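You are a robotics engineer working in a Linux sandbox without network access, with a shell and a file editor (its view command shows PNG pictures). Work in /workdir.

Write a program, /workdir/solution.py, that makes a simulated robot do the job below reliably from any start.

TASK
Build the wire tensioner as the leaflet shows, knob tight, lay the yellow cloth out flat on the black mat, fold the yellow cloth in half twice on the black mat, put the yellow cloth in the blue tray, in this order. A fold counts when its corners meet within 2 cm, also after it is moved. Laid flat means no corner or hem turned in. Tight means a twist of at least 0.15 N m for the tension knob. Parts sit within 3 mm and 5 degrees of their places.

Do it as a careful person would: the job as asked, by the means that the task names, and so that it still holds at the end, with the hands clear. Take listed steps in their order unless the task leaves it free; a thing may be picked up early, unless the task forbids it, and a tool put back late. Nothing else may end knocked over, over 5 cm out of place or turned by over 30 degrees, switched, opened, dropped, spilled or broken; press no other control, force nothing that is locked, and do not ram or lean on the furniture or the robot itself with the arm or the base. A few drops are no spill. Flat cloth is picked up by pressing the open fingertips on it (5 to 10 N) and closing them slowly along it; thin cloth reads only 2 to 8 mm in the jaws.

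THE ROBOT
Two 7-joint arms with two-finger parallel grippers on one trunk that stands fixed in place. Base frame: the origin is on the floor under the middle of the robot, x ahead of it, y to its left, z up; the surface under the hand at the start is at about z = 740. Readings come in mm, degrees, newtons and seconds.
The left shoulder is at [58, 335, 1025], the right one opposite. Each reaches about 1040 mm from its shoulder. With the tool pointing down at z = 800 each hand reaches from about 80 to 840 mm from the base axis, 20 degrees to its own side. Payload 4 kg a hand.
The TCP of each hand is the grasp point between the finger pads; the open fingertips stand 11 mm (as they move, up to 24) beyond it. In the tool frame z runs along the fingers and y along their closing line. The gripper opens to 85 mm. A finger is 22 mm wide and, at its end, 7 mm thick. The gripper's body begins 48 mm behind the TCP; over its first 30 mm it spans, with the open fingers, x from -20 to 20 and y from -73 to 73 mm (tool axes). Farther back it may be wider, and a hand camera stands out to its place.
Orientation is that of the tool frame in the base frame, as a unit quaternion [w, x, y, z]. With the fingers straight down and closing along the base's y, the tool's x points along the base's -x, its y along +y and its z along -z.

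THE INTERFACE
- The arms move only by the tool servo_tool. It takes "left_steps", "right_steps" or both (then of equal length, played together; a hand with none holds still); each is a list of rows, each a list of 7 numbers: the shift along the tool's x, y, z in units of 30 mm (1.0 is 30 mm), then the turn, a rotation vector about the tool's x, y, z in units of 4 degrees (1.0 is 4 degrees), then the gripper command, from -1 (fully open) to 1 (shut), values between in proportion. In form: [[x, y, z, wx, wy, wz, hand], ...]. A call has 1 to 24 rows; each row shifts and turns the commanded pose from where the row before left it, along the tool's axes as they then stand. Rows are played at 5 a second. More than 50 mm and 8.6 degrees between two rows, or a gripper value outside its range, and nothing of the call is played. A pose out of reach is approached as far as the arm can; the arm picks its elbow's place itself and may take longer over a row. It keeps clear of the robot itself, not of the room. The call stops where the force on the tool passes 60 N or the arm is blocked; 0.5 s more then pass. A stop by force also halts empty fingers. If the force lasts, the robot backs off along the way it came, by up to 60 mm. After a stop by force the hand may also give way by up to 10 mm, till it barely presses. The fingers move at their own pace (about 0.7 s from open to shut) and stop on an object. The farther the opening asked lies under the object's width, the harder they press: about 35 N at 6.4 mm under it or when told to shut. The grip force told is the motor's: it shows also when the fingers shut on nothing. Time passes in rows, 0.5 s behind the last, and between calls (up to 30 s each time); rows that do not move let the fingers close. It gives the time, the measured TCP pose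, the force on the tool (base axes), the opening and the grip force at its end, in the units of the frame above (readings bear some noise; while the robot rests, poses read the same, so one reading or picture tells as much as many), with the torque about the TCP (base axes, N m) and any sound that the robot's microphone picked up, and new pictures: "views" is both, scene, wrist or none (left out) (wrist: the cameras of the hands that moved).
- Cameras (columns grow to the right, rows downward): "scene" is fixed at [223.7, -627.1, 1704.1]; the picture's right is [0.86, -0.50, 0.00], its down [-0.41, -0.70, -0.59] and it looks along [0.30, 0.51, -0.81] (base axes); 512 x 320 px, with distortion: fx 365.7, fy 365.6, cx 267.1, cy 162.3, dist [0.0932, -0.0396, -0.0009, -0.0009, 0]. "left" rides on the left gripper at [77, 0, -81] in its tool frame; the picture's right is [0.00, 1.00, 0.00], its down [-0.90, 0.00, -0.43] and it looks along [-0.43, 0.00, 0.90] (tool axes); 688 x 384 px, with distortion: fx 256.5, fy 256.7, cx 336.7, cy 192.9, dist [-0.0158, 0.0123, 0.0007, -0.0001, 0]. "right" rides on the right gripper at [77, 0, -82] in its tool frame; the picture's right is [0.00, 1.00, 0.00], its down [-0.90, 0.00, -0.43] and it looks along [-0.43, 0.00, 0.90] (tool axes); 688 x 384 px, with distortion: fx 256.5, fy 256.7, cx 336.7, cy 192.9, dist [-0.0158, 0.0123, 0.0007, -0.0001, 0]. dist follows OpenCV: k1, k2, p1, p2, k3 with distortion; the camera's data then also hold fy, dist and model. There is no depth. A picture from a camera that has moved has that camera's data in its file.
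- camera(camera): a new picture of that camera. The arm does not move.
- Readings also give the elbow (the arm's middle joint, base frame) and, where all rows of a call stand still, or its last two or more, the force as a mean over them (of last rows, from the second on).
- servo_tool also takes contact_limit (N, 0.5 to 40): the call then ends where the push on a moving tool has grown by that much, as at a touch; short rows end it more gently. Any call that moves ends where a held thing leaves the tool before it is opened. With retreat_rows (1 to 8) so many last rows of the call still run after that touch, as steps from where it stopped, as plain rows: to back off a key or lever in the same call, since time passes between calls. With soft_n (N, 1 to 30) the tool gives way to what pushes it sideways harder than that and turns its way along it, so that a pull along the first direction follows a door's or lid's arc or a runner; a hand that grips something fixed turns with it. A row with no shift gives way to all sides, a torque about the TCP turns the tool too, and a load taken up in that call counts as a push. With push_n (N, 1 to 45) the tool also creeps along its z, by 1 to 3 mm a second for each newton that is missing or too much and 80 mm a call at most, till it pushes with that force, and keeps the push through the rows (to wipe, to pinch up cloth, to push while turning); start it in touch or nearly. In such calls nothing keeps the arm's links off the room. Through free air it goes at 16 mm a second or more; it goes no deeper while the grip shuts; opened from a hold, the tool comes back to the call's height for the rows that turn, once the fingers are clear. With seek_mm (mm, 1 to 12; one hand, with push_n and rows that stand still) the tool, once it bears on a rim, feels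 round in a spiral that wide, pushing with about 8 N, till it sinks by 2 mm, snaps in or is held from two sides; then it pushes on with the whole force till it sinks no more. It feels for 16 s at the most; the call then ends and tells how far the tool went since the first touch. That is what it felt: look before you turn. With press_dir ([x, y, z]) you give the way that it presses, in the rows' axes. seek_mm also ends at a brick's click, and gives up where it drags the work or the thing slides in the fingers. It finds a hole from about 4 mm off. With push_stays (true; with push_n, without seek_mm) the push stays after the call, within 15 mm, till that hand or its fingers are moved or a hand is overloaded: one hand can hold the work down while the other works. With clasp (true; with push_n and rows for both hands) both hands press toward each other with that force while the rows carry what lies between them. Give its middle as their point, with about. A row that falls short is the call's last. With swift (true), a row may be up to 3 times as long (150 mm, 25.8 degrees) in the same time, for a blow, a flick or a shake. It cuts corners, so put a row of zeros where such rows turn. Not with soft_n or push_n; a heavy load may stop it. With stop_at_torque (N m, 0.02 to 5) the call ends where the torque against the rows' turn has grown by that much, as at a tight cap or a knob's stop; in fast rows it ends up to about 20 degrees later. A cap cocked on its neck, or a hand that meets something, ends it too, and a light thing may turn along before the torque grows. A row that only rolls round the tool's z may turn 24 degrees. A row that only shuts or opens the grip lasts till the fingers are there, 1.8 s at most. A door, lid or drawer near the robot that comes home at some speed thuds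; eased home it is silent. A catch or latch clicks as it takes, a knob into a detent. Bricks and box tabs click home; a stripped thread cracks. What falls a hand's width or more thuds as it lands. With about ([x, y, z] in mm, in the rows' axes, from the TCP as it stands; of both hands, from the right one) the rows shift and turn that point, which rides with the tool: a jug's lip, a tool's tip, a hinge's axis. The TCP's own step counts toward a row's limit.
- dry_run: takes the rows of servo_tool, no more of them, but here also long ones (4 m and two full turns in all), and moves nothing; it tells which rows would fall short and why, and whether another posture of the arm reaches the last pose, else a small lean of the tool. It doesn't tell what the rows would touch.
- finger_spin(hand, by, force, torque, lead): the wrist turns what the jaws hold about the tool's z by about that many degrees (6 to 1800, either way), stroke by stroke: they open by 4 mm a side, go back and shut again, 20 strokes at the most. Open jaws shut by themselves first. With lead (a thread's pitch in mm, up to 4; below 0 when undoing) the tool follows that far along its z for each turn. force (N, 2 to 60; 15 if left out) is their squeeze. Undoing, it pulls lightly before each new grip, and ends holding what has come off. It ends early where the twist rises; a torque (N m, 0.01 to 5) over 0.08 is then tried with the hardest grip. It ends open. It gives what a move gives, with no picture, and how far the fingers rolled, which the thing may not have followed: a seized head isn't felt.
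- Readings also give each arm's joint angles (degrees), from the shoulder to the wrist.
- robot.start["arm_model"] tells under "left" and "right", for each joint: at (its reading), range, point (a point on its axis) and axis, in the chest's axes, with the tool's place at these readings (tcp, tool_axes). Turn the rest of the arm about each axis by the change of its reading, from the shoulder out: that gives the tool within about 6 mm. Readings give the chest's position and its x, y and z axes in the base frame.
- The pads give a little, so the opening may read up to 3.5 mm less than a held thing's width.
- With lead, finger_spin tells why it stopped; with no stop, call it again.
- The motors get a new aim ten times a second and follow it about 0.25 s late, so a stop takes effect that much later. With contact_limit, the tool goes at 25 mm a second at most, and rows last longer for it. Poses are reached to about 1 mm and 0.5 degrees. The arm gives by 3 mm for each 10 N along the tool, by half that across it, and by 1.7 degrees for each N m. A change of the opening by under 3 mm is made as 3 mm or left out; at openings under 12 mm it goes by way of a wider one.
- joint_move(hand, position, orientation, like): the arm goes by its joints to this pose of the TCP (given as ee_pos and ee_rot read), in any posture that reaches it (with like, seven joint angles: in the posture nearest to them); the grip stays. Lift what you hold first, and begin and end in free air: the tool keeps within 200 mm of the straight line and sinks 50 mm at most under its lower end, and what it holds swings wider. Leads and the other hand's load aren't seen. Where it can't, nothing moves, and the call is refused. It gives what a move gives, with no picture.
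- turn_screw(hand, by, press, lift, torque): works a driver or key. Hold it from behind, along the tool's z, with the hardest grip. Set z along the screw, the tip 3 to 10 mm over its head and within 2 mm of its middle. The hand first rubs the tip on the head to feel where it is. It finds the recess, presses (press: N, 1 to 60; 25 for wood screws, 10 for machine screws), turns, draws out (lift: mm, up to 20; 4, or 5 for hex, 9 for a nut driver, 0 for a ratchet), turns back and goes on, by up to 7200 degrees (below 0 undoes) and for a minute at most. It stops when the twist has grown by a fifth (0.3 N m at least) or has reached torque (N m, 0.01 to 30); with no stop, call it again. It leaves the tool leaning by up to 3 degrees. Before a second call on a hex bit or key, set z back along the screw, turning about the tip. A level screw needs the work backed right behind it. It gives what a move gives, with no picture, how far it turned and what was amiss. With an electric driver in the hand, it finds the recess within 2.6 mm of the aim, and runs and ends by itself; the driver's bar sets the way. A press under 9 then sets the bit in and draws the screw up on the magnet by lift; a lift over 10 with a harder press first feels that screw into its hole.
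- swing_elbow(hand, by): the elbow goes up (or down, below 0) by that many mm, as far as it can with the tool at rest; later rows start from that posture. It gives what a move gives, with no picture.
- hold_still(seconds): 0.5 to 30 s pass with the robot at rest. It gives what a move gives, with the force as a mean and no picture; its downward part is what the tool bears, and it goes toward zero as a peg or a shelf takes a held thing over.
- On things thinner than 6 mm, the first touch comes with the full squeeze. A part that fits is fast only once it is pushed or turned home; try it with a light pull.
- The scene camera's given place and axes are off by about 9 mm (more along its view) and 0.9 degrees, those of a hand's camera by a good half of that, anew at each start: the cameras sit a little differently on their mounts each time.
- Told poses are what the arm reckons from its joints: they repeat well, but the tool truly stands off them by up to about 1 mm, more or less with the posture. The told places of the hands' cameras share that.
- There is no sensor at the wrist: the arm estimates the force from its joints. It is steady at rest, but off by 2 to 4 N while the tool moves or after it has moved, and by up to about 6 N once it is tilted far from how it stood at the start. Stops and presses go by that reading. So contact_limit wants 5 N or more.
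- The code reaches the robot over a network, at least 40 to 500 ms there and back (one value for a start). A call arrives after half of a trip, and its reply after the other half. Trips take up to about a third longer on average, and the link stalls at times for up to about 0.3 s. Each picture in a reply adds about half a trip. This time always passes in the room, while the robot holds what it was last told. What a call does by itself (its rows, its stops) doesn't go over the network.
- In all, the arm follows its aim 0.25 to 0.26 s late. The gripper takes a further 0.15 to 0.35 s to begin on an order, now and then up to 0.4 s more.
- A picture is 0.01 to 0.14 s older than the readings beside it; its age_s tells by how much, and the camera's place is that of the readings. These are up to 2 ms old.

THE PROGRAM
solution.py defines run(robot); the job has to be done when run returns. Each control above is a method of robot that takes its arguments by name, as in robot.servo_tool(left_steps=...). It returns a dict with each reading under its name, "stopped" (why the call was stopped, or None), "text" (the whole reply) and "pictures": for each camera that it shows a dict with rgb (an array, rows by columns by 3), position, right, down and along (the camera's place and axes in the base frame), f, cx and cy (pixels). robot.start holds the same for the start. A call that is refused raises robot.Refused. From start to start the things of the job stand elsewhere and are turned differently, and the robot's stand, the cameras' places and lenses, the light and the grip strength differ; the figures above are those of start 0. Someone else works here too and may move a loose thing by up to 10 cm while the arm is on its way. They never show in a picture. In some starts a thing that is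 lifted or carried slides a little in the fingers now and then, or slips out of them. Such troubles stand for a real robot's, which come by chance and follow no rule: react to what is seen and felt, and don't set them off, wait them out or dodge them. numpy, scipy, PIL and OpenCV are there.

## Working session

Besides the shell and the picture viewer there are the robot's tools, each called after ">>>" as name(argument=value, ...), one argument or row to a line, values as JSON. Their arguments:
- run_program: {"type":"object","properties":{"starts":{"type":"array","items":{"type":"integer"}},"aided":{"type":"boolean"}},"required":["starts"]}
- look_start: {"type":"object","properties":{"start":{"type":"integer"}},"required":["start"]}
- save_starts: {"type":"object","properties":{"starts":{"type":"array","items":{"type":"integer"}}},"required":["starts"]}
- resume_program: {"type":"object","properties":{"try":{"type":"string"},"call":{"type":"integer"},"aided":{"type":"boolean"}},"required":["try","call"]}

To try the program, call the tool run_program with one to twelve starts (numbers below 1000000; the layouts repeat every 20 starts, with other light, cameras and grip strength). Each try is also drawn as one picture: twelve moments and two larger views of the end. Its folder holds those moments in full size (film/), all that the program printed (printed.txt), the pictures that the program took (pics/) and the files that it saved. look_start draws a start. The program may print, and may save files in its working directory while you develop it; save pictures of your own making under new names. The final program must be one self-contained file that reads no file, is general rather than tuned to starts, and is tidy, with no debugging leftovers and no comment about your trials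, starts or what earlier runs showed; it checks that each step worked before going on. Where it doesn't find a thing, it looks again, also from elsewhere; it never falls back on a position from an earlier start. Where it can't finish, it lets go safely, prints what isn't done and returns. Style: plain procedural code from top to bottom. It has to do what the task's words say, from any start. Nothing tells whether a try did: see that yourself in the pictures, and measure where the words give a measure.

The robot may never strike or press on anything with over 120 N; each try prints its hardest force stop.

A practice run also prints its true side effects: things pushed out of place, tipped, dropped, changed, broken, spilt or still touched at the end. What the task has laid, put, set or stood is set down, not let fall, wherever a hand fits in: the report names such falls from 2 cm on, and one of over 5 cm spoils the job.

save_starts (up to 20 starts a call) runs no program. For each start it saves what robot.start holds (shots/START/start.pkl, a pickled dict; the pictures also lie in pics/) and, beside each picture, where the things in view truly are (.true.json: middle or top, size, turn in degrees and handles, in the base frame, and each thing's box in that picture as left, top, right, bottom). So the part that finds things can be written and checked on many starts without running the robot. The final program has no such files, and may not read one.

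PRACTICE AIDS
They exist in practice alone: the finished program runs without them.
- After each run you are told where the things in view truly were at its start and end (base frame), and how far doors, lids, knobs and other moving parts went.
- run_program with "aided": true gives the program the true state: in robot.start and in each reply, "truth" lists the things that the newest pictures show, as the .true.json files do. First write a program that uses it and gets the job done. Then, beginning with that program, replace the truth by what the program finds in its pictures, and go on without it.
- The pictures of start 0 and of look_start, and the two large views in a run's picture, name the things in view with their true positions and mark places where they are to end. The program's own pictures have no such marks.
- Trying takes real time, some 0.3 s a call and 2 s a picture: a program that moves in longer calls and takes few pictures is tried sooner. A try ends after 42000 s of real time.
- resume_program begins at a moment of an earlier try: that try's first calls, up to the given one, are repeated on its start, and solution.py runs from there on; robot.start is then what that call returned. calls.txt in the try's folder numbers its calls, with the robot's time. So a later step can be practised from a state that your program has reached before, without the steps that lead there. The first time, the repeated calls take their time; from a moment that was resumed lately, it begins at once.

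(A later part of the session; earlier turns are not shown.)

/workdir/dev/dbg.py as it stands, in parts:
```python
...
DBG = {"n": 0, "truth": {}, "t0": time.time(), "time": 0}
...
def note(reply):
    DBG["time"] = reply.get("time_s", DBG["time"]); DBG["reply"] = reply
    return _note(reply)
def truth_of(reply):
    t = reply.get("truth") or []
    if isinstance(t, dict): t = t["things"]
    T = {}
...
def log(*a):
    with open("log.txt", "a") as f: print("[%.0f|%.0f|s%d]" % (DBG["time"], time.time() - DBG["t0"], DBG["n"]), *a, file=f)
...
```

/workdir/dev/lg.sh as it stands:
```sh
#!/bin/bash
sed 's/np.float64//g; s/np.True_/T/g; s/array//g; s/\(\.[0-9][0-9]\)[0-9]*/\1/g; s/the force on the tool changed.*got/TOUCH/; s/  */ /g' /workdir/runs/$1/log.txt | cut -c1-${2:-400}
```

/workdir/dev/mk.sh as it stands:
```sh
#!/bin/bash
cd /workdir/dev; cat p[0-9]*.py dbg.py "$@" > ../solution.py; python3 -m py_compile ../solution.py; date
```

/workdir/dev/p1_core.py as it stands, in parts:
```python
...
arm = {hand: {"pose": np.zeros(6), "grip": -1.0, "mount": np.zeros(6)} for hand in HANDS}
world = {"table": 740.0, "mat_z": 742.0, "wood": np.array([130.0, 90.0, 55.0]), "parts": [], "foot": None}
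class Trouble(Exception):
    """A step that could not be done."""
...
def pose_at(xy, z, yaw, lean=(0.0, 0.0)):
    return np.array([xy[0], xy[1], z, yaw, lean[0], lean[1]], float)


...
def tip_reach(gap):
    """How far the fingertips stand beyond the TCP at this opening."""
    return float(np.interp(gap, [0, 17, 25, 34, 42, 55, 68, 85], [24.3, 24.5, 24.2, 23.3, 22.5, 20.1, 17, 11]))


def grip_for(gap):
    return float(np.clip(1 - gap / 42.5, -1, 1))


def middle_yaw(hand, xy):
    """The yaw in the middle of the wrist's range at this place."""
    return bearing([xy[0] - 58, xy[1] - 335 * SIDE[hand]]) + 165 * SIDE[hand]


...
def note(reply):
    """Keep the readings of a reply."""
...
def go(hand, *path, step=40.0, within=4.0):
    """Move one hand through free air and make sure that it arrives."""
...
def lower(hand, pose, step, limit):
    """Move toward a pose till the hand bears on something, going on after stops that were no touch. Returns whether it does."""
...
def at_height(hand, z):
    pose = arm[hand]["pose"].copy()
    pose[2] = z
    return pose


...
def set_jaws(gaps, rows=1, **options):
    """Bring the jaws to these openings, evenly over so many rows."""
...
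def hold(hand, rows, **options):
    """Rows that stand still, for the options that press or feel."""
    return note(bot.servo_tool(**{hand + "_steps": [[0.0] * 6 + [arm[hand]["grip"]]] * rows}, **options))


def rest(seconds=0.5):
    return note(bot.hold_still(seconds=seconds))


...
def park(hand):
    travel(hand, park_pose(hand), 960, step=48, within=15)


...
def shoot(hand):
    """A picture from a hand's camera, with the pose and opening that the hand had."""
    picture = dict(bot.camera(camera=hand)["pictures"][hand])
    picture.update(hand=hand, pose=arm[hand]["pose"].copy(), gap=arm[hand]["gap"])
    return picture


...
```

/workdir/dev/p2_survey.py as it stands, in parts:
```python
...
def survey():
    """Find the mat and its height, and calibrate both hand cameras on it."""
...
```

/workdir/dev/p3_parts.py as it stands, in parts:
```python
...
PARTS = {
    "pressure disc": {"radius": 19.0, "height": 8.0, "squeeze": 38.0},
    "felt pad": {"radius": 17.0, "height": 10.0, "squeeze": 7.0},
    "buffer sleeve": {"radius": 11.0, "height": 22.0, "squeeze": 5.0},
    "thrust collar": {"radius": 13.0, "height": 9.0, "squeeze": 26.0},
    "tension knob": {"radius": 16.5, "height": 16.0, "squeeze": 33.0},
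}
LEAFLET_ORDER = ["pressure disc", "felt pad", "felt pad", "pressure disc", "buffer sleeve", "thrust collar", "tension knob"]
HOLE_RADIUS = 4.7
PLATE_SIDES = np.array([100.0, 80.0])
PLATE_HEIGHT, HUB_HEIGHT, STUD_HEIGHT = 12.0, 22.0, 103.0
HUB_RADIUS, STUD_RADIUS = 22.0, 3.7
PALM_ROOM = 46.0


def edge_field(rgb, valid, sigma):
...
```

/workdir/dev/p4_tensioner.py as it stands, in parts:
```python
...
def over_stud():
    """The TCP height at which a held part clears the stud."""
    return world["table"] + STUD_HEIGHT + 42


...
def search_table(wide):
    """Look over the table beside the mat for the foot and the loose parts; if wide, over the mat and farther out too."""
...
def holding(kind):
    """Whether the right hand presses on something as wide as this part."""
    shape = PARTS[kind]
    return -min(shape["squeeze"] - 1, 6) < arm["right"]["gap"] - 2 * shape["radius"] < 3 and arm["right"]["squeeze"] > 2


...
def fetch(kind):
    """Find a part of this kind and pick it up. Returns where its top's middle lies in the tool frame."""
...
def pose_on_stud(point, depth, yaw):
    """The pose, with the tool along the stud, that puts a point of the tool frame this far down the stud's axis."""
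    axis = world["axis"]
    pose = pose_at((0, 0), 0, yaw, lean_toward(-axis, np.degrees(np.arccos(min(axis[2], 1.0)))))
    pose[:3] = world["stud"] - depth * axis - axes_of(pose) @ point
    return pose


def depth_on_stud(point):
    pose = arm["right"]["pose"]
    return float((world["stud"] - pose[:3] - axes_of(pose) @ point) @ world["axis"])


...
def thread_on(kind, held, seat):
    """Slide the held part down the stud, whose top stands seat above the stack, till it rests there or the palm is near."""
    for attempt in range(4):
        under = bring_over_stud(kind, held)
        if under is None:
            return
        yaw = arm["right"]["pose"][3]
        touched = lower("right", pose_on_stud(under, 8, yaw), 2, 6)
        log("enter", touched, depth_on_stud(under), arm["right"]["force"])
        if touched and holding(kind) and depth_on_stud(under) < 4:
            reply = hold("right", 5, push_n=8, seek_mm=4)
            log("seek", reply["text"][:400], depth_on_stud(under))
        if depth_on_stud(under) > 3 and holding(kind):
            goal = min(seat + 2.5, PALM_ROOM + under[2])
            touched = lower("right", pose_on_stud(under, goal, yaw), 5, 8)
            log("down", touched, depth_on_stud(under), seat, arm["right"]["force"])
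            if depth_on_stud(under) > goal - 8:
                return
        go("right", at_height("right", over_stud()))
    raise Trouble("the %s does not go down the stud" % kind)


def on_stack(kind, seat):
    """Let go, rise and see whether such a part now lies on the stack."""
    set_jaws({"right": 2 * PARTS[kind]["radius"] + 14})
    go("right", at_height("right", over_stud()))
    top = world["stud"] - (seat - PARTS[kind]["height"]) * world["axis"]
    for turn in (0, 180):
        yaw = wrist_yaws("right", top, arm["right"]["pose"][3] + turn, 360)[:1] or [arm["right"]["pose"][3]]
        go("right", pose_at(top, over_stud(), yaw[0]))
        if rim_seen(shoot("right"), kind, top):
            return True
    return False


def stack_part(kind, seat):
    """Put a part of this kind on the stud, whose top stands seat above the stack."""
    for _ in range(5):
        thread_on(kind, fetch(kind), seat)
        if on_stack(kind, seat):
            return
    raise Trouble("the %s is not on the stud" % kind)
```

```bash
cd /workdir/dev; ./lg.sh 012_start5 600 | tail -9 | sed "s/{'stopped.*}/STOP/"
```

```text
[448|307|s3] turn STOP [ 415.1 -389.8 855.1 -207.7 -0.1 -0.2] F [-2.1 0. 20.3] Tz -0.1 gap 32.5 j7 -7.0
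[452|323|s4] turn STOP [ 415.2 -389.8 854.7 -237.8 0.1 -0.1] F [-0.5 -1.4 -1.2] Tz -0.05 gap 32.5 knob 837.0 87.0 foot [415.0, -389.0] -13.0 j7 -31.5
[454|333|s5] turn STOP [ 415. -389.9 854.6 -261.5 0.2 -0.1] F [-4.2 -0.1 21.3] Tz -0.02 gap 32.5 knob 837.0 63.0 foot [415.0, -389.0] -13.0 j7 -50.4
[457|347|s6] turn STOP [ 414.8 -389.9 854.5 -285.3 0.1 -0.2] F [ 1.1 -1.6 -1.7] Tz -0.04 gap 32.5 knob 837.0 39.0 foot [415.0, -389.0] -13.0 j7 -69.6
[459|357|s7] turn STOP [ 414.4 -390.1 854.4 -301.2 0.4 -0.4] F [-1.7 -1.5 -1.4] Tz -0.17 gap 32.5 knob 837.0 24.0 foot [415.0, -390.0] -12.0 j7 -82.0
[460|362|s8] turn STOP [ 414.3 -390.2 854.4 -301.6 0.4 -0.4] F [-1.3 -0.9 -1.4] Tz -0.22 gap 32.5 knob 837.0 23.0 foot [415.0, -390.0] -11.0 j7 -82.4
[461|367|s9] turn STOP [ 414.3 -390.1 854.3 -302.8 0.4 -0.4] F [-1.5 -0.1 -2.1] Tz -0.39 gap 32.5 knob 837.0 22.0 foot [415.0, -389.0] -10.0 j7 -83.2
[463|372|s10] turn STOP [ 414.2 -390.1 854.3 -303.3 0.3 -0.3] F [-1.8 -1.8 -1.1] Tz -0.35 gap 32.5 knob 837.0 21.0 foot [414.0, -389.0] -9.0 j7 -83.7
[464|375|s10] open [ 414.2 -390.1 854.3 -303.2 0.3 -0.3] F [-0.9 -1.7 -1.3] Tz -0.01 gap 44.3 j7 -83.6
```

```bash
cd /workdir/dev; cat > e8.py <<'E'
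def run(robot):
    global bot
    bot=robot; note(robot.start)
    H='right'
    def st(tag,pic=True):
        if pic: shoot(H)
        k=DBG['truth']['tension knob'][0]; f=DBG['truth']['tensioner foot'][0]
        log(tag,arm[H]['pose'],'F',arm[H]['force'],'Tz',arm[H]['torque'][2],'gap',arm[H]['gap'],arm[H]['squeeze'],*(['knob',k['centre'][2],k['yaw'],'foot',f['centre'][:2],f['yaw']] if pic else []),'j7',arm[H]['joints'][6], [k+':'+str(v) for k,v in DBG['reply'].items() if 'sound' in k or 'hear' in k])
    arm[H]['grip']=grip_for(arm[H]['gap'])
    st('start')
    p0=pose_at((414,-389),855,0)
    def roll(rows,deg,**o):
        r=note(bot.servo_tool(right_steps=[[0,0,0,0,0,deg/4,1.0]]*rows,**o)); return r['stopped']
    def regrip():
        set_jaws({H:46})
        p=p0.copy(); p[3]=middle_yaw(H,p)+110
        n=int(np.ceil(abs(p[3]-arm[H]['pose'][3])/23.5)); d=(p[3]-arm[H]['pose'][3])/n
        note(bot.servo_tool(right_steps=[[0,0,0,0,0,-d/4,arm[H]['grip']]]*n))
        go(H,p,within=1); set_jaws({H:0}); st('gripped')
    for stroke in range(4):
        regrip()
        s=roll(20,12,push_n=12,stop_at_torque=0.35); st('turned %s'%bool(s))
        if s: break
    regrip()
    for k in range(3): rest(); st('rest',False)
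    for push in (12,25,35):
        hold(H,5,push_n=push,push_stays=True); st('pushed',False)
        for k in range(6):
            s=roll(2,1.5,push_n=push,push_stays=True); st('forced %d %s'%(push,s), k%3==2)
    set_jaws({H:46}); st('open')
E
./mk.sh e8.py
```

```text
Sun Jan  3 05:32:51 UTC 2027
```

>>> resume_program(
  try="009_start5",
  call=201,
  aided=true,
)

```text
start 5: the program ran to its end; ended at 470 s after 59 calls; force stops 0; side effects: tn disc1 is still touched; tn buffer is still touched; tn felt1 does not stay where it was left; tn collar does not stay where it was left; tn buffer does not stay where it was left; tn disc1 does not stay where it was left; picture: runs/013_start5/film.png
truly, at the start (base frame, mm): tensioner foot middle [416.0, -389.0, 791.0], turned -11.0 degrees; pressure disc middle [308.0, -316.0, 744.0], turned -61.0 degrees; felt pad middle [314.0, -499.0, 745.0], turned 151.0 degrees; felt pad middle [328.0, -237.0, 745.0], turned 141.0 degrees; pressure disc middle [483.0, -291.0, 744.0], turned 178.0 degrees; buffer sleeve middle [630.0, -233.0, 751.0], turned -5.0 degrees; thrust collar middle [573.0, -306.0, 744.0], turned -107.0 degrees; tension knob middle [632.0, -436.0, 748.0], turned 125.0 degrees; yellow cloth middle [627.0, 359.0, 760.0], its own corners [[671.0, 427.0, 781.0], [558.0, 443.0, 745.0], [556.0, 290.0, 776.0], [673.0, 278.0, 745.0]], 24% lying open; black mat top [445.0, 0.0, 742.0], turned -90.0 degrees; tray top [366.0, 401.0, 744.0], turned -83.0 degrees; tensioner leaflet middle [794.0, -417.0, 873.0], turned -87.0 degrees
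truly, at the end (base frame, mm): tensioner foot middle [415.0, -389.0, 791.0], turned -13.0 degrees; pressure disc middle [415.0, -390.0, 766.0], turned -140.0 degrees; felt pad middle [415.0, -389.0, 775.0], turned 80.0 degrees; felt pad middle [415.0, -389.0, 785.0], turned 54.0 degrees; pressure disc middle [415.0, -389.0, 794.0], turned 99.0 degrees; buffer sleeve middle [415.0, -389.0, 809.0], turned -91.0 degrees; thrust collar middle [415.0, -389.0, 824.0], turned 173.0 degrees; tension knob middle [415.0, -389.0, 837.0], turned -4.0 degrees; yellow cloth middle [627.0, 359.0, 760.0], its own corners [[671.0, 427.0, 781.0], [558.0, 443.0, 745.0], [556.0, 290.0, 776.0], [673.0, 278.0, 745.0]], 24% lying open; black mat top [445.0, 0.0, 742.0], turned -90.0 degrees; tray top [366.0, 401.0, 744.0], turned -83.0 degrees; blue tray middle [366.0, 401.0, 752.0], turned -83.0 degrees; tensioner leaflet middle [794.0, -417.0, 873.0], turned -87.0 degrees; white tub middle [626.0, 360.0, 760.0], turned -91.0 degrees
```

```bash
cd /workdir/dev; ./lg.sh 013_start5 200
```

```text
[388|141|s1] start [ 415.1 -389.1 856.2 -411.3 -1. -0. ] F [-1.1 -1.2 -0.3] Tz -0.04 gap 48.4 0.0 knob 839.0 -160.0 foot [414.0, -389.0] -13.0 j7 -173.2 []
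[397|150|s2] gripped [ 414.2 -389. 855. -63.9 -0.3 0. ] F [ 0.5 -0.7 -1.1] Tz -0.01 gap 33.5 32.6 knob 839.0 -160.0 foot [414.0, -389.0] -13.0 j7 62.5 []
[404|179|s3] turned False [ 414.2 -389.7 854.1 -304.2 -0.2 0.1] F [-1. -2.9 12.5] Tz 0.04 gap 33.5 33.2 knob 838.0 -40.0 foot [414.0, -389.0] -13.0 j7 -126.5 []
[412|190|s4] gripped [ 413.7 -388.6 854.9 -63.9 -0.2 0.1] F [ 0.8 -0.4 -1.5] Tz -0.08 gap 33.5 33.0 knob 838.0 -40.0 foot [414.0, -389.0] -13.0 j7 54.4 []
[419|219|s5] turned False [ 413.9 -390. 853.9 -303.7 -0.4 0. ] F [-2.3 -2.9 11.7] Tz -0.09 gap 33.5 32.7 knob 837.0 81.0 foot [414.0, -389.0] -13.0 j7 -142.4 []
[427|230|s6] gripped [ 414.3 -389.2 855.5 -63.8 0.1 0.2] F [-0.8 -1.2 -3. ] Tz -0.19 gap 32.5 33.0 knob 837.0 81.0 foot [414.0, -389.0] -13.0 j7 53.6 []
[430|242|s7] turned True [ 414.5 -389.1 855.4 -100.9 0. 0.2] F [-1.4 -0.2 -1.6] Tz -0.1 gap 32.5 32.9 knob 837.0 44.0 foot [414.0, -389.0] -13.0 j7 19.8 []
[436|251|s8] gripped [ 414.1 -389.1 855.1 -63.8 -0.1 -0.2] F [-0.1 0.7 -1.9] Tz -0.14 gap 32.5 32.4 knob 837.0 44.0 foot [414.0, -389.0] -13.0 j7 53.1 []
[437|255|s8] rest [ 414.1 -389.1 855.1 -63.8 -0.1 -0.2] F [ 0.9 1.6 -1.9] Tz -0.15 gap 32.5 32.1 j7 53.1 []
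[438|258|s8] rest [ 414.1 -389.2 855.1 -63.8 -0.1 -0.2] F [ 0.8 1.6 -1.9] Tz -0.14 gap 32.5 32.8 j7 53.1 []
[440|262|s8] rest [ 414.1 -389.2 855.1 -63.8 -0.1 -0.2] F [ 0.8 1.6 -1.9] Tz -0.13 gap 32.5 32.1 j7 53.1 []
[441|267|s8] pushed [ 414.1 -389.1 855.1 -63.8 -0.3 -0.2] F [-1.6 1.1 11.5] Tz -0.17 gap 32.5 31.9 j7 53.1 []
[442|271|s8] forced 12 None [ 414. -389.1 855.1 -66.2 -0.3 -0.4] F [-0.5 0.4 12.6] Tz 0.1 gap 32.5 32.4 j7 50.8 []
[443|275|s8] forced 12 None [ 414.1 -389.1 855. -69. -0.2 -0.3] F [-1.2 -0.2 11.1] Tz 0.14 gap 32.5 32.6 j7 48.2 []
[444|281|s9] forced 12 None [ 414.1 -389.1 855. -72.2 -0.4 -0.3] F [-0.7 -0.2 11.9] Tz 0.17 gap 32.5 32.7 knob 837.0 35.0 foot [414.0, -389.0] -13.0 j7 45.2 []
[446|285|s9] forced 12 None [ 414.1 -389.1 855. -75. -0.2 -0.3] F [-0.4 1.1 12.4] Tz 0.3 gap 32.5 32.4 j7 42.6 []
[446|289|s9] forced 12 None [ 414. -389.1 855. -78. -0.4 -0.4] F [ 0. -0.2 13.7] Tz 0.24 gap 32.5 32.5 j7 39.9 []
[448|294|s10] forced 12 None [ 414.1 -389.1 854.9 -81.1 -0.2 -0.3] F [-0.4 -0.2 10.7] Tz 0.29 gap 32.5 32.4 knob 837.0 27.0 foot [414.0, -389.0] -13.0 j7 37.1 []
[449|302|s10] pushed [ 414. -389.1 854.9 -81.4 -0.4 -0.4] F [-3.1 -0.6 23.2] Tz 0.15 gap 32.5 32.7 j7 36.8 []
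[450|305|s10] forced 25 None [ 414.2 -389.2 854.7 -83.8 -0.5 -0.2] F [-3.5 0.1 21.8] Tz 0.19 gap 32.5 32.9 j7 34.5 []
[452|309|s10] forced 25 None [ 414.2 -389.2 854.6 -86.8 -0.5 -0.5] F [-3.8 -1.2 25. ] Tz 0.31 gap 32.5 32.7 j7 31.7 []
[452|314|s11] forced 25 None [ 414.2 -389.3 854.5 -89.6 -0.3 -0.3] F [-3.5 -0.3 25.1] Tz 0.47 gap 32.5 32.6 knob 837.0 20.0 foot [414.0, -389.0] -13.0 j7 29.4 []
[454|319|s11] forced 25 None [ 414.2 -389.3 854.3 -92.6 -0.3 -0.4] F [-1.8 -1. 24.6] Tz 0.29 gap 32.5 32.4 j7 26.7 []
[455|322|s11] forced 25 None [ 414.1 -389.3 853.7 -95.6 -0.5 -0.3] F [-2. -1.7 23.3] Tz 0.32 gap 32.5 32.5 j7 23.7 []
[456|328|s12] forced 25 None [ 414.2 -389.3 853.6 -98.4 -0.4 -0.4] F [-3.4 -0.7 25.5] Tz 0.53 gap 32.9 32.9 knob 837.0 11.0 foot [414.0, -389.0] -13.0 j7 21.2 []
[458|334|s12] pushed [ 414.3 -389.6 847.9 -99. -0.3 -0.2] F [-4.8 -0.6 28.6] Tz 0.16 gap 32.5 31.9 j7 20.6 []
[459|338|s12] forced 35 None [ 414.3 -389.4 838.3 -102.1 -0.5 -0.4] F [-2.5 -1.1 21.8] Tz 0.31 gap 32.9 32.5 j7 17.0 []
[460|341|s12] forced 35 None [ 414.3 -389.6 829.6 -105. -0.3 -0.5] F [-3.3 1.1 24.6] Tz 0.14 gap 32.9 32.8 j7 13.8 []
[461|348|s13] forced 35 None [ 414.3 -389.7 819.3 -108.4 -0.5 -0.2] F [-1.7 0.3 15.9] Tz 0.07 gap 35.6 29.5 knob 837.0 9.0 foot [414.0, -389.0] -13.0 j7 10.1 []
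[462|358|s13] forced 35 None [ 414.3 -389.6 815.9 -111.1 -0.3 0.2] F [-4.6 -1.7 33.4] Tz 0.36 gap 35.3 28.0 j7 8.0 []
[463|368|s13] forced 35 None [ 414.3 -389.5 816. -113.7 -0.1 0.2] F [-4.4 -1.9 34. ] Tz 0.39 gap 34.7 28.2 j7 5.6 []
[464|377|s14] forced 35 None [ 414.3 -389.5 815.9 -116.5 -0.1 0.2] F [-4.8 -2.6 35.9] Tz 0.44 gap 34.7 28.3 knob 837.0 -4.0 foot [414.0, -389.0] -13.0 j7 2.9 []
[470|418|s15] open [ 414.4 -389.8 812.9 -117.3 -0.2 -0.3] F [-3.8 -0.6 28.8] Tz 0.02 gap 54.2 15.6 knob 837.0 -4.0 foot [415.0, -389.0] -13.0 j7 1.6 []
```

```bash
cd /workdir/dev; python3 - <<'E'
s=open('p1_core.py').read()
s=s.replace('''def rest(seconds=0.5):''','''def roll(hand, angle, step, **options):
    """Turn the hand about its own axis, clockwise as seen from behind it. Returns why it stopped, or None."""
    count = int(np.ceil(abs(angle) / step))
    rows = [[0.0] * 5 + [float(angle / count / 4), arm[hand]["grip"]]] * count
    return note(bot.servo_tool(**{hand + "_steps": rows}, **options))["stopped"]


def rest(seconds=0.5):''')
open('p1_core.py','w').write(s)
s=open('p3_parts.py').read()
s=s.replace('''LEAFLET_ORDER = ["pressure disc", "felt pad", "felt pad", "pressure disc", "buffer sleeve", "thrust collar", "tension knob"]
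''','''LEAFLET_ORDER = ["pressure disc", "felt pad", "felt pad", "pressure disc", "buffer sleeve", "thrust collar"]
KNOB = "tension knob"
''').replace("PALM_ROOM = 46.0\n","PALM_ROOM = 46.0\nTHREAD_START, THREAD_PITCH = 6.6, 1.25\n")
open('p3_parts.py','w').write(s)
s=open('p4_tensioner.py').read()
s=s.replace('''        touched = lower("right", pose_on_stud(under, 8, yaw), 2, 6)
''','''        touched = lower("right", pose_on_stud(under, min(8, seat - 1.5), yaw), 2, 6)
''').replace("depth_on_stud(under) < 4:","depth_on_stud(under) < 3:")
i=s.index('def stack_part')
s=s[:i]+'''def stroke_left():
    """How far the right wrist can still turn clockwise."""
    return arm["right"]["pose"][3] - middle_yaw("right", arm["right"]["pose"]) + 125


def stack_part(kind, seat):
    """Put a part of this kind on the stud, whose top stands seat above where the part comes to rest."""
    for _ in range(5):
        thread_on(kind, fetch(kind), seat)
        if kind == KNOB and holding(kind):
            roll("right", np.clip(stroke_left(), 24, 240), 12, push_n=8, stop_at_torque=0.35)
        if on_stack(kind, seat):
            return
    raise Trouble("the %s is not on the stud" % kind)


def grip_knob(depth):
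    """Take the knob afresh, its underside this far down the stud, with the wrist wound back for a full stroke."""
    under = np.array([0.0, 0.0, tip_reach(31) + 0.5])
    yaw = middle_yaw("right", world["stud"]) + 115
    set_jaws({"right": 2 * PARTS[KNOB]["radius"] + 14})
    if yaw - arm["right"]["pose"][3] > 10:
        roll("right", arm["right"]["pose"][3] - yaw, 23)
    pose = pose_on_stud(under, depth, yaw)
    go("right", pose_at(pose, arm["right"]["pose"][2], yaw, pose[4:]), within=1.5)
    lower("right", pose, 5, 9)
    set_jaws({"right": 0})
    log("knob", arm["right"]["pose"] - pose, arm["right"]["gap"], arm["right"]["force"], arm["right"]["torque"][2])
    if not holding(KNOB):
        raise Trouble("the knob could not be gripped on the stud")


def tighten_knob(seat):
    """Screw the knob down, pressing on it so that the foot stays put, till it resists well over the twist asked for."""
    turned, stopped = 0.0, None
    grip_knob(THREAD_START)
    while turned < 360 * (seat - THREAD_START) / THREAD_PITCH + 720:
        if stroke_left() < 45:
            grip_knob(min(THREAD_START + THREAD_PITCH * turned / 360, seat))
        before, creeping = arm["right"]["pose"][3], bool(stopped)
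        angle, step = (24, 3) if creeping else (min(stroke_left() - 20, 240), 12)
        stopped = roll("right", angle, step, push_n=10, stop_at_torque=0.3)
        turned += before - arm["right"]["pose"][3]
        log("stroke", bool(stopped), round(before - arm["right"]["pose"][3]), round(turned), arm["right"]["pose"][:3], arm["right"]["force"], arm["right"]["torque"][2])
        if creeping and stopped and before - arm["right"]["pose"][3] < 10:
            roll("right", 10, 2, push_n=12)
            log("twist", arm["right"]["torque"][2])
            if on_stack(KNOB, seat):
                log(DBG["truth"].get(KNOB), DBG["truth"].get("tensioner foot"))
                return
            break
    raise Trouble("the knob is not tight")


def build_tensioner():
    search_table(wide=False)
    if world["foot"] is None:
        search_table(wide=True)
    if world["foot"] is None:
        raise Trouble("the tensioner's foot was not found")
    seat = STUD_HEIGHT - HUB_HEIGHT
    for kind in LEAFLET_ORDER:
        stack_part(kind, seat)
        seat -= PARTS[kind]["height"]
    stack_part(KNOB, THREAD_START)
    tighten_knob(seat)
    park("right")
'''
s=s.replace('''    set_jaws({"right": 2 * PARTS[kind]["radius"] + 14})
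    go("right", at_height("right", over_stud()))
    top =''','''    set_jaws({"right": 2 * PARTS[kind]["radius"] + 14})
    log("opened", arm["right"]["torque"][2])
    go("right", at_height("right", over_stud()))
    top =''')
open('p4_tensioner.py','w').write(s)
s=open('dbg.py').read()
s=s.replace('''DBG["reply"] = reply
''','''DBG["reply"] = reply
    odd = [k + ":" + str(v) for k, v in reply.items() if "sound" in k or "hear" in k]
    if reply.get("stopped") and "torque grew" not in reply["stopped"] and "force on the tool changed" not in reply["stopped"]: odd.append(reply["stopped"])
    if odd: log("!!", *odd)
''')
open('dbg.py','w').write(s)
E
cat > e9.py <<'E'
def run(robot):
    global bot
    bot=robot; note(robot.start)
    try:
        survey()
        build_tensioner()
        log('DONE')
    except Trouble as t:
        log('TROUBLE',t); print(t)
E
./mk.sh e9.py
```

```text
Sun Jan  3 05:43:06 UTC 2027
```

>>> run_program(
  starts=[0,1,2,3,4,6,7,8,9,10,11,12],
  aided=true,
)

```text
start 0: the program ran to its end; ended at 259 s after 185 calls; force stops 0; side effects: tn collar is still touched; picture: runs/014_start0/film.png
truly, at the start (base frame, mm): tensioner foot middle [398.0, -181.0, 791.0], turned -71.0 degrees; pressure disc middle [688.0, -153.0, 744.0], turned 79.0 degrees; felt pad middle [470.0, -303.0, 745.0], turned 131.0 degrees; felt pad middle [611.0, -285.0, 745.0], turned 156.0 degrees; pressure disc middle [634.0, -407.0, 744.0], turned 159.0 degrees; buffer sleeve middle [743.0, -267.0, 751.0], turned 164.0 degrees; thrust collar middle [453.0, -411.0, 744.0], turned 44.0 degrees; tension knob middle [607.0, -191.0, 748.0], turned -126.0 degrees; yellow cloth middle [811.0, 379.0, 760.0], its own corners [[813.0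, 460.0, 781.0], [708.0, 413.0, 745.0], [788.0, 282.0, 776.0], [894.0, 334.0, 745.0]], 25% lying open; black mat top [545.0, 100.0, 742.0], turned -90.0 degrees; tray top [470.0, 471.0, 744.0], turned -89.0 degrees; blue tray middle [470.0, 471.0, 752.0], turned -89.0 degrees
truly, at the end (base frame, mm): tensioner foot middle [399.0, -182.0, 791.0], turned -71.0 degrees; pressure disc middle [399.0, -182.0, 766.0], turned 78.0 degrees; felt pad middle [399.0, -182.0, 775.0], turned 140.0 degrees; felt pad middle [399.0, -182.0, 785.0], turned 155.0 degrees; pressure disc middle [399.0, -182.0, 794.0], turned 156.0 degrees; buffer sleeve middle [399.0, -182.0, 809.0], turned 163.0 degrees; thrust collar middle [397.0, -174.0, 853.0], turned 42.0 degrees; tension knob middle [607.0, -191.0, 748.0], turned -126.0 degrees; yellow cloth middle [811.0, 379.0, 760.0], its own corners [[813.0, 460.0, 781.0], [708.0, 413.0, 745.0], [788.0, 282.0, 776.0], [894.0, 334.0, 745.0]], 25% lying open; black mat top [545.0, 100.0, 742.0], turned -90.0 degrees; tray top [470.0, 471.0, 744.0], turned -89.0 degrees; blue tray middle [470.0, 471.0, 752.0], turned -89.0 degrees
the thrust collar could not be brought over the stud

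start 1: the program ran to its end; ended at 434 s after 254 calls; force stops 0; side effects: none; picture: runs/014_start1/film.png
truly, at the start (base frame, mm): tensioner foot middle [402.0, -233.0, 791.0], turned -157.0 degrees; pressure disc middle [393.0, -350.0, 744.0], turned 137.0 degrees; felt pad middle [288.0, -354.0, 745.0], turned 46.0 degrees; felt pad middle [550.0, -394.0, 745.0], turned 79.0 degrees; pressure disc middle [550.0, -464.0, 744.0], turned 156.0 degrees; buffer sleeve middle [527.0, -237.0, 751.0], turned 157.0 degrees; thrust collar middle [288.0, -413.0, 744.0], turned -134.0 degrees; tension knob middle [431.0, -470.0, 748.0], turned 67.0 degrees; yellow cloth middle [593.0, 425.0, 760.0], its own corners [[636.0, 494.0, 781.0], [523.0, 507.0, 745.0], [524.0, 354.0, 776.0], [641.0, 344.0, 745.0]], 24% lying open; black mat top [445.0, 50.0, 742.0], turned -90.0 degrees; tray top [377.0, 417.0, 744.0], turned -89.0 degrees; white tub middle [592.0, 426.0, 760.0], turned -90.0 degrees; tensioner leaflet middle [781.0, -292.0, 873.0], turned -92.0 degrees; blue tray middle [377.0, 417.0, 752.0], turned -89.0 degrees
truly, at the end (base frame, mm): tensioner foot middle [402.0, -233.0, 791.0], turned -157.0 degrees; pressure disc middle [402.0, -233.0, 766.0], turned 142.0 degrees; pressure disc middle [402.0, -233.0, 794.0], turned 158.0 degrees; buffer sleeve middle [402.0, -234.0, 809.0], turned 165.0 degrees; thrust collar middle [402.0, -234.0, 824.0], turned -133.0 degrees; tension knob middle [402.0, -233.0, 837.0], turned 28.0 degrees; yellow cloth middle [593.0, 425.0, 760.0], its own corners [[636.0, 494.0, 781.0], [523.0, 507.0, 745.0], [524.0, 354.0, 776.0], [641.0, 344.0, 745.0]], 24% lying open; black mat top [445.0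, 50.0, 742.0], turned -90.0 degrees; tray top [377.0, 417.0, 744.0], turned -89.0 degrees; blue tray middle [377.0, 417.0, 752.0], turned -89.0 degrees; white tub middle [592.0, 426.0, 760.0], turned -90.0 degrees

start 2: the program ran to its end; ended at 510 s after 265 calls; force stops 0; side effects: none; picture: runs/014_start2/film.png
truly, at the start (base frame, mm): tensioner foot middle [730.0, -352.0, 791.0], turned -84.0 degrees; pressure disc middle [565.0, -306.0, 744.0], turned -170.0 degrees; felt pad middle [549.0, -450.0, 745.0], turned -151.0 degrees; felt pad middle [720.0, -216.0, 745.0], turned -149.0 degrees; pressure disc middle [447.0, -293.0, 744.0], turned -89.0 degrees; buffer sleeve middle [615.0, -361.0, 751.0], turned -172.0 degrees; thrust collar middle [632.0, -200.0, 744.0], turned -26.0 degrees; tension knob middle [371.0, -294.0, 748.0], turned -21.0 degrees; yellow cloth middle [722.0, 377.0, 760.0], its own corners [[750.0, 453.0, 781.0], [636.0, 443.0, 745.0], [669.0, 293.0, 776.0], [785.0, 308.0, 745.0]], 25% lying open; black mat top [545.0, 50.0, 742.0], turned -90.0 degrees; tray top [473.0, 447.0, 744.0], turned -84.0 degrees; blue tray middle [473.0, 447.0, 752.0], turned -84.0 degrees; white tub middle [720.0, 377.0, 760.0], turned -79.0 degrees
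truly, at the end (base frame, mm): tensioner foot middle [730.0, -352.0, 791.0], turned -84.0 degrees; pressure disc middle [730.0, -352.0, 766.0], turned -176.0 degrees; felt pad middle [731.0, -352.0, 785.0], turned -157.0 degrees; felt pad middle [730.0, -352.0, 775.0], turned -163.0 degrees; pressure disc middle [730.0, -352.0, 794.0], turned -96.0 degrees; buffer sleeve middle [730.0, -352.0, 809.0], turned -178.0 degrees; thrust collar middle [730.0, -352.0, 824.0], turned -32.0 degrees; tension knob middle [730.0, -352.0, 837.0], turned -48.0 degrees; yellow cloth middle [722.0, 377.0, 760.0], its own corners [[750.0, 453.0, 781.0], [636.0, 443.0, 745.0], [669.0, 293.0, 776.0], [785.0, 308.0, 745.0]], 25% lying open; black mat top [545.0, 50.0, 742.0], turned -90.0 degrees; tray top [473.0, 447.0, 744.0], turned -84.0 degrees; blue tray middle [473.0, 447.0, 752.0], turned -84.0 degrees

start 3: the program ran to its end; ended at 460 s after 268 calls; force stops 0; side effects: none; picture: runs/014_start3/film.png
truly, at the start (base frame, mm): tensioner foot middle [490.0, -413.0, 791.0], turned -176.0 degrees; pressure disc middle [415.0, -210.0, 744.0], turned -37.0 degrees; felt pad middle [583.0, -259.0, 745.0], turned -68.0 degrees; felt pad middle [515.0, -241.0, 745.0], turned 12.0 degrees; pressure disc middle [647.0, -254.0, 744.0], turned 130.0 degrees; buffer sleeve middle [655.0, -356.0, 751.0], turned -46.0 degrees; thrust collar middle [652.0, -477.0, 744.0], turned 154.0 degrees; tension knob middle [749.0, -205.0, 748.0], turned -91.0 degrees; yellow cloth middle [859.0, 369.0, 760.0], its own corners [[889.0, 444.0, 781.0], [775.0, 437.0, 745.0], [804.0, 286.0, 776.0], [921.0, 298.0, 745.0]], 24% lying open; black mat top [595.0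, 50.0, 742.0], turned -90.0 degrees; tray top [522.0, 398.0, 744.0], turned -91.0 degrees; blue tray middle [522.0, 398.0, 752.0], turned -91.0 degrees
truly, at the end (base frame, mm): tensioner foot middle [490.0, -414.0, 791.0], turned -175.0 degrees; pressure disc middle [490.0, -414.0, 794.0], turned -32.0 degrees; felt pad middle [490.0, -414.0, 775.0], turned -65.0 degrees; felt pad middle [490.0, -414.0, 785.0], turned 17.0 degrees; pressure disc middle [490.0, -414.0, 766.0], turned 143.0 degrees; buffer sleeve middle [490.0, -414.0, 809.0], turned 149.0 degrees; tension knob middle [490.0, -414.0, 837.0], turned -119.0 degrees; yellow cloth middle [859.0, 369.0, 760.0], its own corners [[889.0, 444.0, 781.0], [775.0, 437.0, 745.0], [804.0, 286.0, 776.0], [921.0, 298.0, 745.0]], 24% lying open; black mat top [595.0, 50.0, 742.0], turned -90.0 degrees; tray top [522.0, 398.0, 744.0], turned -91.0 degrees; blue tray middle [522.0, 398.0, 752.0], turned -91.0 degrees

start 4: the program ran to its end; ended at 165 s after 109 calls; force stops 0; side effects: tn disc0 is still touched; picture: runs/014_start4/film.png
truly, at the start (base frame, mm): tensioner foot middle [449.0, -151.0, 793.0], turned -47.0 degrees; pressure disc middle [615.0, -355.0, 744.0], turned 159.0 degrees; felt pad middle [322.0, -369.0, 745.0], turned 55.0 degrees; felt pad middle [251.0, -208.0, 745.0], turned -72.0 degrees; pressure disc middle [372.0, -280.0, 744.0], turned -3.0 degrees; buffer sleeve middle [503.0, -319.0, 751.0], turned 49.0 degrees; thrust collar middle [314.0, -231.0, 744.0], turned -3.0 degrees; tension knob middle [619.0, -211.0, 748.0], turned 51.0 degrees; yellow cloth middle [699.0, 408.0, 760.0], its own corners [[774.0, 438.0, 781.0], [691.0,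 516.0, 745.0], [601.0, 392.0, 776.0], [690.0, 315.0, 745.0]], 25% lying open; black mat top [445.0, 100.0, 742.0], turned -90.0 degrees; tray top [351.0, 457.0, 744.0], turned -91.0 degrees; blue tray middle [351.0, 457.0, 752.0], turned -91.0 degrees; tensioner leaflet middle [800.0, -258.0, 873.0], turned -87.0 degrees
truly, at the end (base frame, mm): tensioner foot middle [449.0, -151.0, 793.0], turned -47.0 degrees; pressure disc middle [774.0, -478.0, 893.0], turned 157.0 degrees; felt pad middle [322.0, -369.0, 745.0], turned 55.0 degrees; felt pad middle [251.0, -208.0, 745.0], turned -72.0 degrees; pressure disc middle [372.0, -280.0, 744.0], turned -3.0 degrees; buffer sleeve middle [503.0, -319.0, 751.0], turned 49.0 degrees; thrust collar middle [314.0, -231.0, 744.0], turned -3.0 degrees; yellow cloth middle [699.0, 408.0, 760.0], its own corners [[774.0, 438.0, 781.0], [691.0, 516.0, 745.0], [601.0, 392.0, 776.0], [690.0, 315.0, 745.0]], 25% lying open; black mat top [445.0, 100.0, 742.0], turned -90.0 degrees; tray top [351.0, 457.0, 744.0], turned -91.0 degrees; tensioner leaflet middle [806.0, -259.0, 873.0], turned -85.0 degrees; blue tray middle [351.0, 457.0, 752.0], turned -91.0 degrees; white tub middle [699.0, 410.0, 760.0], turned -127.0 degrees
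the stud of the tensioner's foot was not found

start 6: the program ran to its end; ended at 488 s after 297 calls; force stops 0; side effects: none; picture: runs/014_start6/film.png
truly, at the start (base frame, mm): tensioner foot middle [398.0, -208.0, 791.0], turned -16.0 degrees; pressure disc middle [503.0, -188.0, 744.0], turned 84.0 degrees; felt pad middle [689.0, -308.0, 745.0], turned 39.0 degrees; felt pad middle [696.0, -168.0, 745.0], turned -150.0 degrees; pressure disc middle [487.0, -310.0, 744.0], turned 32.0 degrees; buffer sleeve middle [622.0, -183.0, 751.0], turned 45.0 degrees; thrust collar middle [594.0, -267.0, 744.0], turned -107.0 degrees; tension knob middle [392.0, -325.0, 748.0], turned 127.0 degrees; yellow cloth middle [707.0, 457.0, 760.0], its own corners [[756.0, 522.0, 781.0], [644.0, 546.0, 745.0], [632.0, 393.0, 776.0], [748.0, 373.0, 745.0]], 24% lying open; black mat top [545.0, 100.0, 742.0], turned -90.0 degrees; tray top [474.0, 465.0, 744.0], turned -96.0 degrees; blue tray middle [474.0, 465.0, 752.0], turned -96.0 degrees; white tub middle [706.0, 458.0, 760.0], turned -95.0 degrees
truly, at the end (base frame, mm): tensioner foot middle [396.0, -208.0, 791.0], turned -14.0 degrees; pressure disc middle [397.0, -208.0, 794.0], turned 99.0 degrees; pressure disc middle [396.0, -208.0, 766.0], turned 30.0 degrees; buffer sleeve middle [397.0, -208.0, 809.0], turned 42.0 degrees; tension knob middle [396.0, -208.0, 837.0], turned 105.0 degrees; yellow cloth middle [707.0, 457.0, 760.0], its own corners [[756.0, 522.0, 781.0], [644.0, 546.0, 745.0], [632.0, 393.0, 776.0], [748.0, 373.0, 745.0]], 24% lying open; black mat top [545.0, 100.0, 742.0], turned -90.0 degrees; blue tray middle [474.0, 465.0, 752.0], turned -96.0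 degrees

start 7: the program ran to its end; ended at 470 s after 287 calls; force stops 0; side effects: none; picture: runs/014_start7/film.png
truly, at the start (base frame, mm): tensioner foot middle [486.0, -234.0, 791.0], turned 132.0 degrees; pressure disc middle [556.0, -361.0, 744.0], turned -122.0 degrees; felt pad middle [447.0, -463.0, 745.0], turned -173.0 degrees; felt pad middle [431.0, -367.0, 745.0], turned 151.0 degrees; pressure disc middle [716.0, -202.0, 744.0], turned 176.0 degrees; buffer sleeve middle [775.0, -232.0, 751.0], turned 165.0 degrees; thrust collar middle [585.0, -473.0, 744.0], turned -74.0 degrees; tension knob middle [659.0, -416.0, 748.0], turned 99.0 degrees; yellow cloth middle [771.0, 382.0, 760.0], its own corners [[839.0, 426.0, 781.0], [742.0, 486.0, 745.0], [679.0, 346.0, 776.0], [781.0, 289.0, 745.0]], 24% lying open; black mat top [595.0, 50.0, 742.0], turned -90.0 degrees; tray top [502.0, 408.0, 744.0], turned -91.0 degrees; blue tray middle [502.0, 408.0, 752.0], turned -91.0 degrees
truly, at the end (base frame, mm): tensioner foot middle [488.0, -234.0, 791.0], turned 136.0 degrees; pressure disc middle [488.0, -233.0, 766.0], turned -124.0 degrees; felt pad middle [488.0, -233.0, 775.0], turned -167.0 degrees; pressure disc middle [488.0, -234.0, 794.0], turned -179.0 degrees; buffer sleeve middle [488.0, -234.0, 809.0], turned 170.0 degrees; tension knob middle [488.0, -234.0, 837.0], turned 67.0 degrees; yellow cloth middle [771.0, 382.0, 760.0], its own corners [[839.0, 426.0, 781.0], [742.0, 486.0, 745.0], [679.0, 346.0, 776.0], [781.0, 289.0, 745.0]], 24% lying open; black mat top [595.0, 50.0, 742.0], turned -90.0 degrees; tray top [502.0, 408.0, 744.0], turned -91.0 degrees; blue tray middle [502.0, 408.0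, 752.0], turned -91.0 degrees

start 8: the program ran to its end; ended at 254 s after 176 calls; force stops 0; side effects: tn collar is still touched; picture: runs/014_start8/film.png
truly, at the start (base frame, mm): tensioner foot middle [299.0, -270.0, 791.0], turned 57.0 degrees; pressure disc middle [535.0, -383.0, 744.0], turned -142.0 degrees; felt pad middle [616.0, -297.0, 745.0], turned -73.0 degrees; felt pad middle [419.0, -187.0, 746.0], turned 84.0 degrees; pressure disc middle [332.0, -376.0, 744.0], turned -38.0 degrees; buffer sleeve middle [493.0, -266.0, 751.0], turned 159.0 degrees; thrust collar middle [358.0, -438.0, 744.0], turned 125.0 degrees; tension knob middle [493.0, -190.0, 748.0], turned 89.0 degrees; yellow cloth middle [733.0, 326.0, 760.0], its own corners [[756.0, 403.0, 781.0], [643.0, 388.0, 745.0], [684.0, 240.0, 776.0], [799.0, 260.0, 745.0]], 25% lying open; black mat top [445.0, 50.0, 742.0], turned -90.0 degrees; tray top [369.0, 403.0, 744.0], turned -91.0 degrees; tensioner leaflet middle [791.0, -278.0, 873.0], turned -96.0 degrees; blue tray middle [369.0, 403.0, 752.0], turned -91.0 degrees
truly, at the end (base frame, mm): tensioner foot middle [299.0, -271.0, 791.0], turned 57.0 degrees; pressure disc middle [299.0, -271.0, 794.0], turned -144.0 degrees; felt pad middle [299.0, -271.0, 775.0], turned -82.0 degrees; felt pad middle [299.0, -270.0, 785.0], turned 81.0 degrees; pressure disc middle [299.0, -271.0, 766.0], turned 30.0 degrees; buffer sleeve middle [299.0, -270.0, 809.0], turned 157.0 degrees; thrust collar middle [299.0, -270.0, 854.0], turned 127.0 degrees; tension knob middle [493.0, -190.0, 748.0], turned 89.0 degrees; yellow cloth middle [733.0, 326.0, 760.0], its own corners [[756.0, 403.0,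 781.0], [643.0, 388.0, 745.0], [684.0, 240.0, 776.0], [799.0, 260.0, 745.0]], 25% lying open; black mat top [445.0, 50.0, 742.0], turned -90.0 degrees; tray top [369.0, 403.0, 744.0], turned -91.0 degrees; blue tray middle [369.0, 403.0, 752.0], turned -91.0 degrees
the thrust collar could not be brought over the stud

start 9: the program ran to its end; ended at 492 s after 341 calls; force stops 0; side effects: none; picture: runs/014_start9/film.png
truly, at the start (base frame, mm): tensioner foot middle [307.0, -328.0, 793.0], turned -114.0 degrees; pressure disc middle [574.0, -379.0, 744.0], turned -83.0 degrees; felt pad middle [567.0, -441.0, 745.0], turned 128.0 degrees; felt pad middle [344.0, -442.0, 745.0], turned 28.0 degrees; pressure disc middle [482.0, -363.0, 744.0], turned -120.0 degrees; buffer sleeve middle [570.0, -521.0, 751.0], turned -25.0 degrees; thrust collar middle [432.0, -520.0, 744.0], turned 115.0 degrees; tension knob middle [344.0, -547.0, 748.0], turned 75.0 degrees; yellow cloth middle [635.0, 286.0, 760.0], its own corners [[691.0, 345.0, 781.0], [583.0, 381.0, 745.0], [553.0, 231.0, 776.0], [666.0, 198.0, 745.0]], 24% lying open; black mat top [445.0, -50.0, 742.0], turned -90.0 degrees; tray top [368.0, 315.0, 744.0], turned -93.0 degrees; blue tray middle [368.0, 315.0, 752.0], turned -93.0 degrees; white tub middle [634.0, 287.0, 760.0], turned -102.0 degrees
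truly, at the end (base frame, mm): tensioner foot middle [308.0, -330.0, 793.0], turned -115.0 degrees; pressure disc middle [308.0, -330.0, 767.0], turned -87.0 degrees; felt pad middle [308.0, -330.0, 776.0], turned 23.0 degrees; pressure disc middle [308.0, -331.0, 795.0], turned -67.0 degrees; tension knob middle [308.0, -331.0, 838.0], turned 22.0 degrees; yellow cloth middle [635.0, 286.0, 760.0], its own corners [[691.0, 345.0, 781.0], [583.0, 381.0, 745.0], [553.0, 231.0, 776.0], [666.0, 198.0, 745.0]], 24% lying open; black mat top [445.0, -50.0, 742.0], turned -90.0 degrees; tray top [368.0, 315.0, 744.0], turned -93.0 degrees; blue tray middle [368.0, 315.0, 752.0], turned -93.0 degrees; white tub middle [634.0, 287.0, 760.0], turned -102.0 degrees

start 10: the program ran to its end; ended at 456 s after 277 calls; force stops 0; side effects: none; picture: runs/014_start10/film.png
truly, at the start (base frame, mm): tensioner foot middle [468.0, -150.0, 793.0], turned -10.0 degrees; pressure disc middle [525.0, -419.0, 744.0], turned -177.0 degrees; felt pad middle [356.0, -339.0, 745.0], turned 144.0 degrees; felt pad middle [588.0, -216.0, 745.0], turned 177.0 degrees; pressure disc middle [494.0, -319.0, 744.0], turned 139.0 degrees; buffer sleeve middle [736.0, -186.0, 751.0], turned -16.0 degrees; thrust collar middle [748.0, -394.0, 744.0], turned -44.0 degrees; tension knob middle [676.0, -169.0, 748.0], turned -130.0 degrees; yellow cloth middle [824.0, 419.0, 760.0], its own corners [[891.0, 464.0, 781.0], [793.0, 523.0, 745.0], [732.0, 382.0, 776.0], [835.0, 326.0, 745.0]], 24% lying open; black mat top [545.0, 100.0, 742.0], turned -90.0 degrees; tray top [477.0, 448.0, 744.0], turned -89.0 degrees
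truly, at the end (base frame, mm): tensioner foot middle [469.0, -149.0, 793.0], turned -10.0 degrees; pressure disc middle [469.0, -149.0, 795.0], turned -156.0 degrees; felt pad middle [469.0, -148.0, 776.0], turned -178.0 degrees; pressure disc middle [469.0, -147.0, 767.0], turned 154.0 degrees; tension knob middle [469.0, -150.0, 838.0], turned -171.0 degrees; yellow cloth middle [824.0, 419.0, 760.0], its own corners [[891.0, 464.0, 781.0], [793.0, 523.0, 745.0], [732.0, 382.0, 776.0], [835.0, 326.0, 745.0]], 24% lying open; black mat top [545.0, 100.0, 742.0], turned -90.0 degrees; blue tray middle [477.0, 448.0, 752.0], turned -89.0 degrees

start 11: the program ran to its end; ended at 502 s after 295 calls; force stops 0; side effects: none; picture: runs/014_start11/film.png
truly, at the start (base frame, mm): tensioner foot middle [377.0, -185.0, 793.0], turned 1.0 degrees; pressure disc middle [500.0, -486.0, 744.0], turned 14.0 degrees; felt pad middle [464.0, -330.0, 745.0], turned 40.0 degrees; felt pad middle [308.0, -296.0, 745.0], turned -94.0 degrees; pressure disc middle [470.0, -114.0, 746.0], turned 4.0 degrees; buffer sleeve middle [507.0, -191.0, 751.0], turned 63.0 degrees; thrust collar middle [348.0, -447.0, 744.0], turned 102.0 degrees; tension knob middle [540.0, -365.0, 748.0], turned 173.0 degrees; yellow cloth middle [688.0, 352.0, 760.0], its own corners [[736.0, 417.0, 781.0], [624.0, 439.0, 745.0], [613.0, 286.0, 776.0], [730.0, 268.0, 745.0]], 25% lying open; black mat top [445.0, 50.0, 742.0], turned -90.0 degrees; tray top [378.0, 431.0, 744.0], turned -87.0 degrees; white tub middle [687.0, 353.0, 760.0], turned -95.0 degrees; tensioner leaflet middle [786.0, -353.0, 873.0], turned -97.0 degrees; blue tray middle [378.0, 431.0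, 752.0], turned -87.0 degrees
truly, at the end (base frame, mm): tensioner foot middle [379.0, -185.0, 793.0], turned 2.0 degrees; pressure disc middle [379.0, -185.0, 795.0], turned 53.0 degrees; felt pad middle [379.0, -185.0, 786.0], turned 62.0 degrees; pressure disc middle [379.0, -184.0, 767.0], turned 6.0 degrees; buffer sleeve middle [379.0, -186.0, 810.0], turned 109.0 degrees; thrust collar middle [378.0, -186.0, 826.0], turned 143.0 degrees; tension knob middle [379.0, -186.0, 838.0], turned 171.0 degrees; yellow cloth middle [688.0, 352.0, 760.0], its own corners [[736.0, 417.0, 781.0], [624.0, 439.0, 745.0], [613.0, 286.0, 776.0], [730.0, 268.0, 745.0]], 25% lying open; black mat top [445.0, 50.0, 742.0], turned -90.0 degrees; tray top [378.0, 431.0, 744.0], turned -87.0 degrees; blue tray middle [378.0, 431.0, 752.0], turned -87.0 degrees; white tub middle [687.0, 353.0, 760.0], turned -95.0 degrees

start 12: the program ran to its end; ended at 492 s after 268 calls; force stops 0; side effects: none; picture: runs/014_start12/film.png
truly, at the start (base frame, mm): tensioner foot middle [411.0, -223.0, 791.0], turned -16.0 degrees; pressure disc middle [368.0, -351.0, 744.0], turned -94.0 degrees; felt pad middle [426.0, -445.0, 745.0], turned -41.0 degrees; felt pad middle [451.0, -339.0, 745.0], turned -40.0 degrees; pressure disc middle [633.0, -401.0, 744.0], turned -124.0 degrees; buffer sleeve middle [563.0, -366.0, 751.0], turned 67.0 degrees; thrust collar middle [556.0, -221.0, 744.0], turned -55.0 degrees; tension knob middle [513.0, -309.0, 748.0], turned 173.0 degrees; yellow cloth middle [759.0, 366.0, 760.0], its own corners [[760.0, 447.0, 781.0], [656.0, 399.0, 745.0], [736.0, 269.0, 776.0], [841.0, 322.0, 745.0]], 25% lying open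; black mat top [495.0, 50.0, 742.0], turned -90.0 degrees; tray top [417.0, 417.0, 744.0], turned -96.0 degrees; blue tray middle [417.0, 417.0, 752.0], turned -96.0 degrees; white tub middle [757.0, 366.0, 760.0], turned -59.0 degrees
truly, at the end (base frame, mm): tensioner foot middle [411.0, -222.0, 791.0], turned -15.0 degrees; pressure disc middle [411.0, -222.0, 766.0], turned -90.0 degrees; felt pad middle [411.0, -222.0, 775.0], turned -30.0 degrees; thrust collar middle [411.0, -222.0, 824.0], turned -50.0 degrees; tension knob middle [411.0, -222.0, 837.0], turned 139.0 degrees; yellow cloth middle [759.0, 366.0, 760.0], its own corners [[760.0, 447.0, 781.0], [656.0, 399.0, 745.0], [736.0, 269.0, 776.0], [841.0, 322.0, 745.0]], 25% lying open; black mat top [495.0, 50.0, 742.0], turned -90.0 degrees; tray top [417.0, 417.0, 744.0], turned -96.0 degrees; blue tray middle [417.0, 417.0, 752.0], turned -96.0 degrees
```

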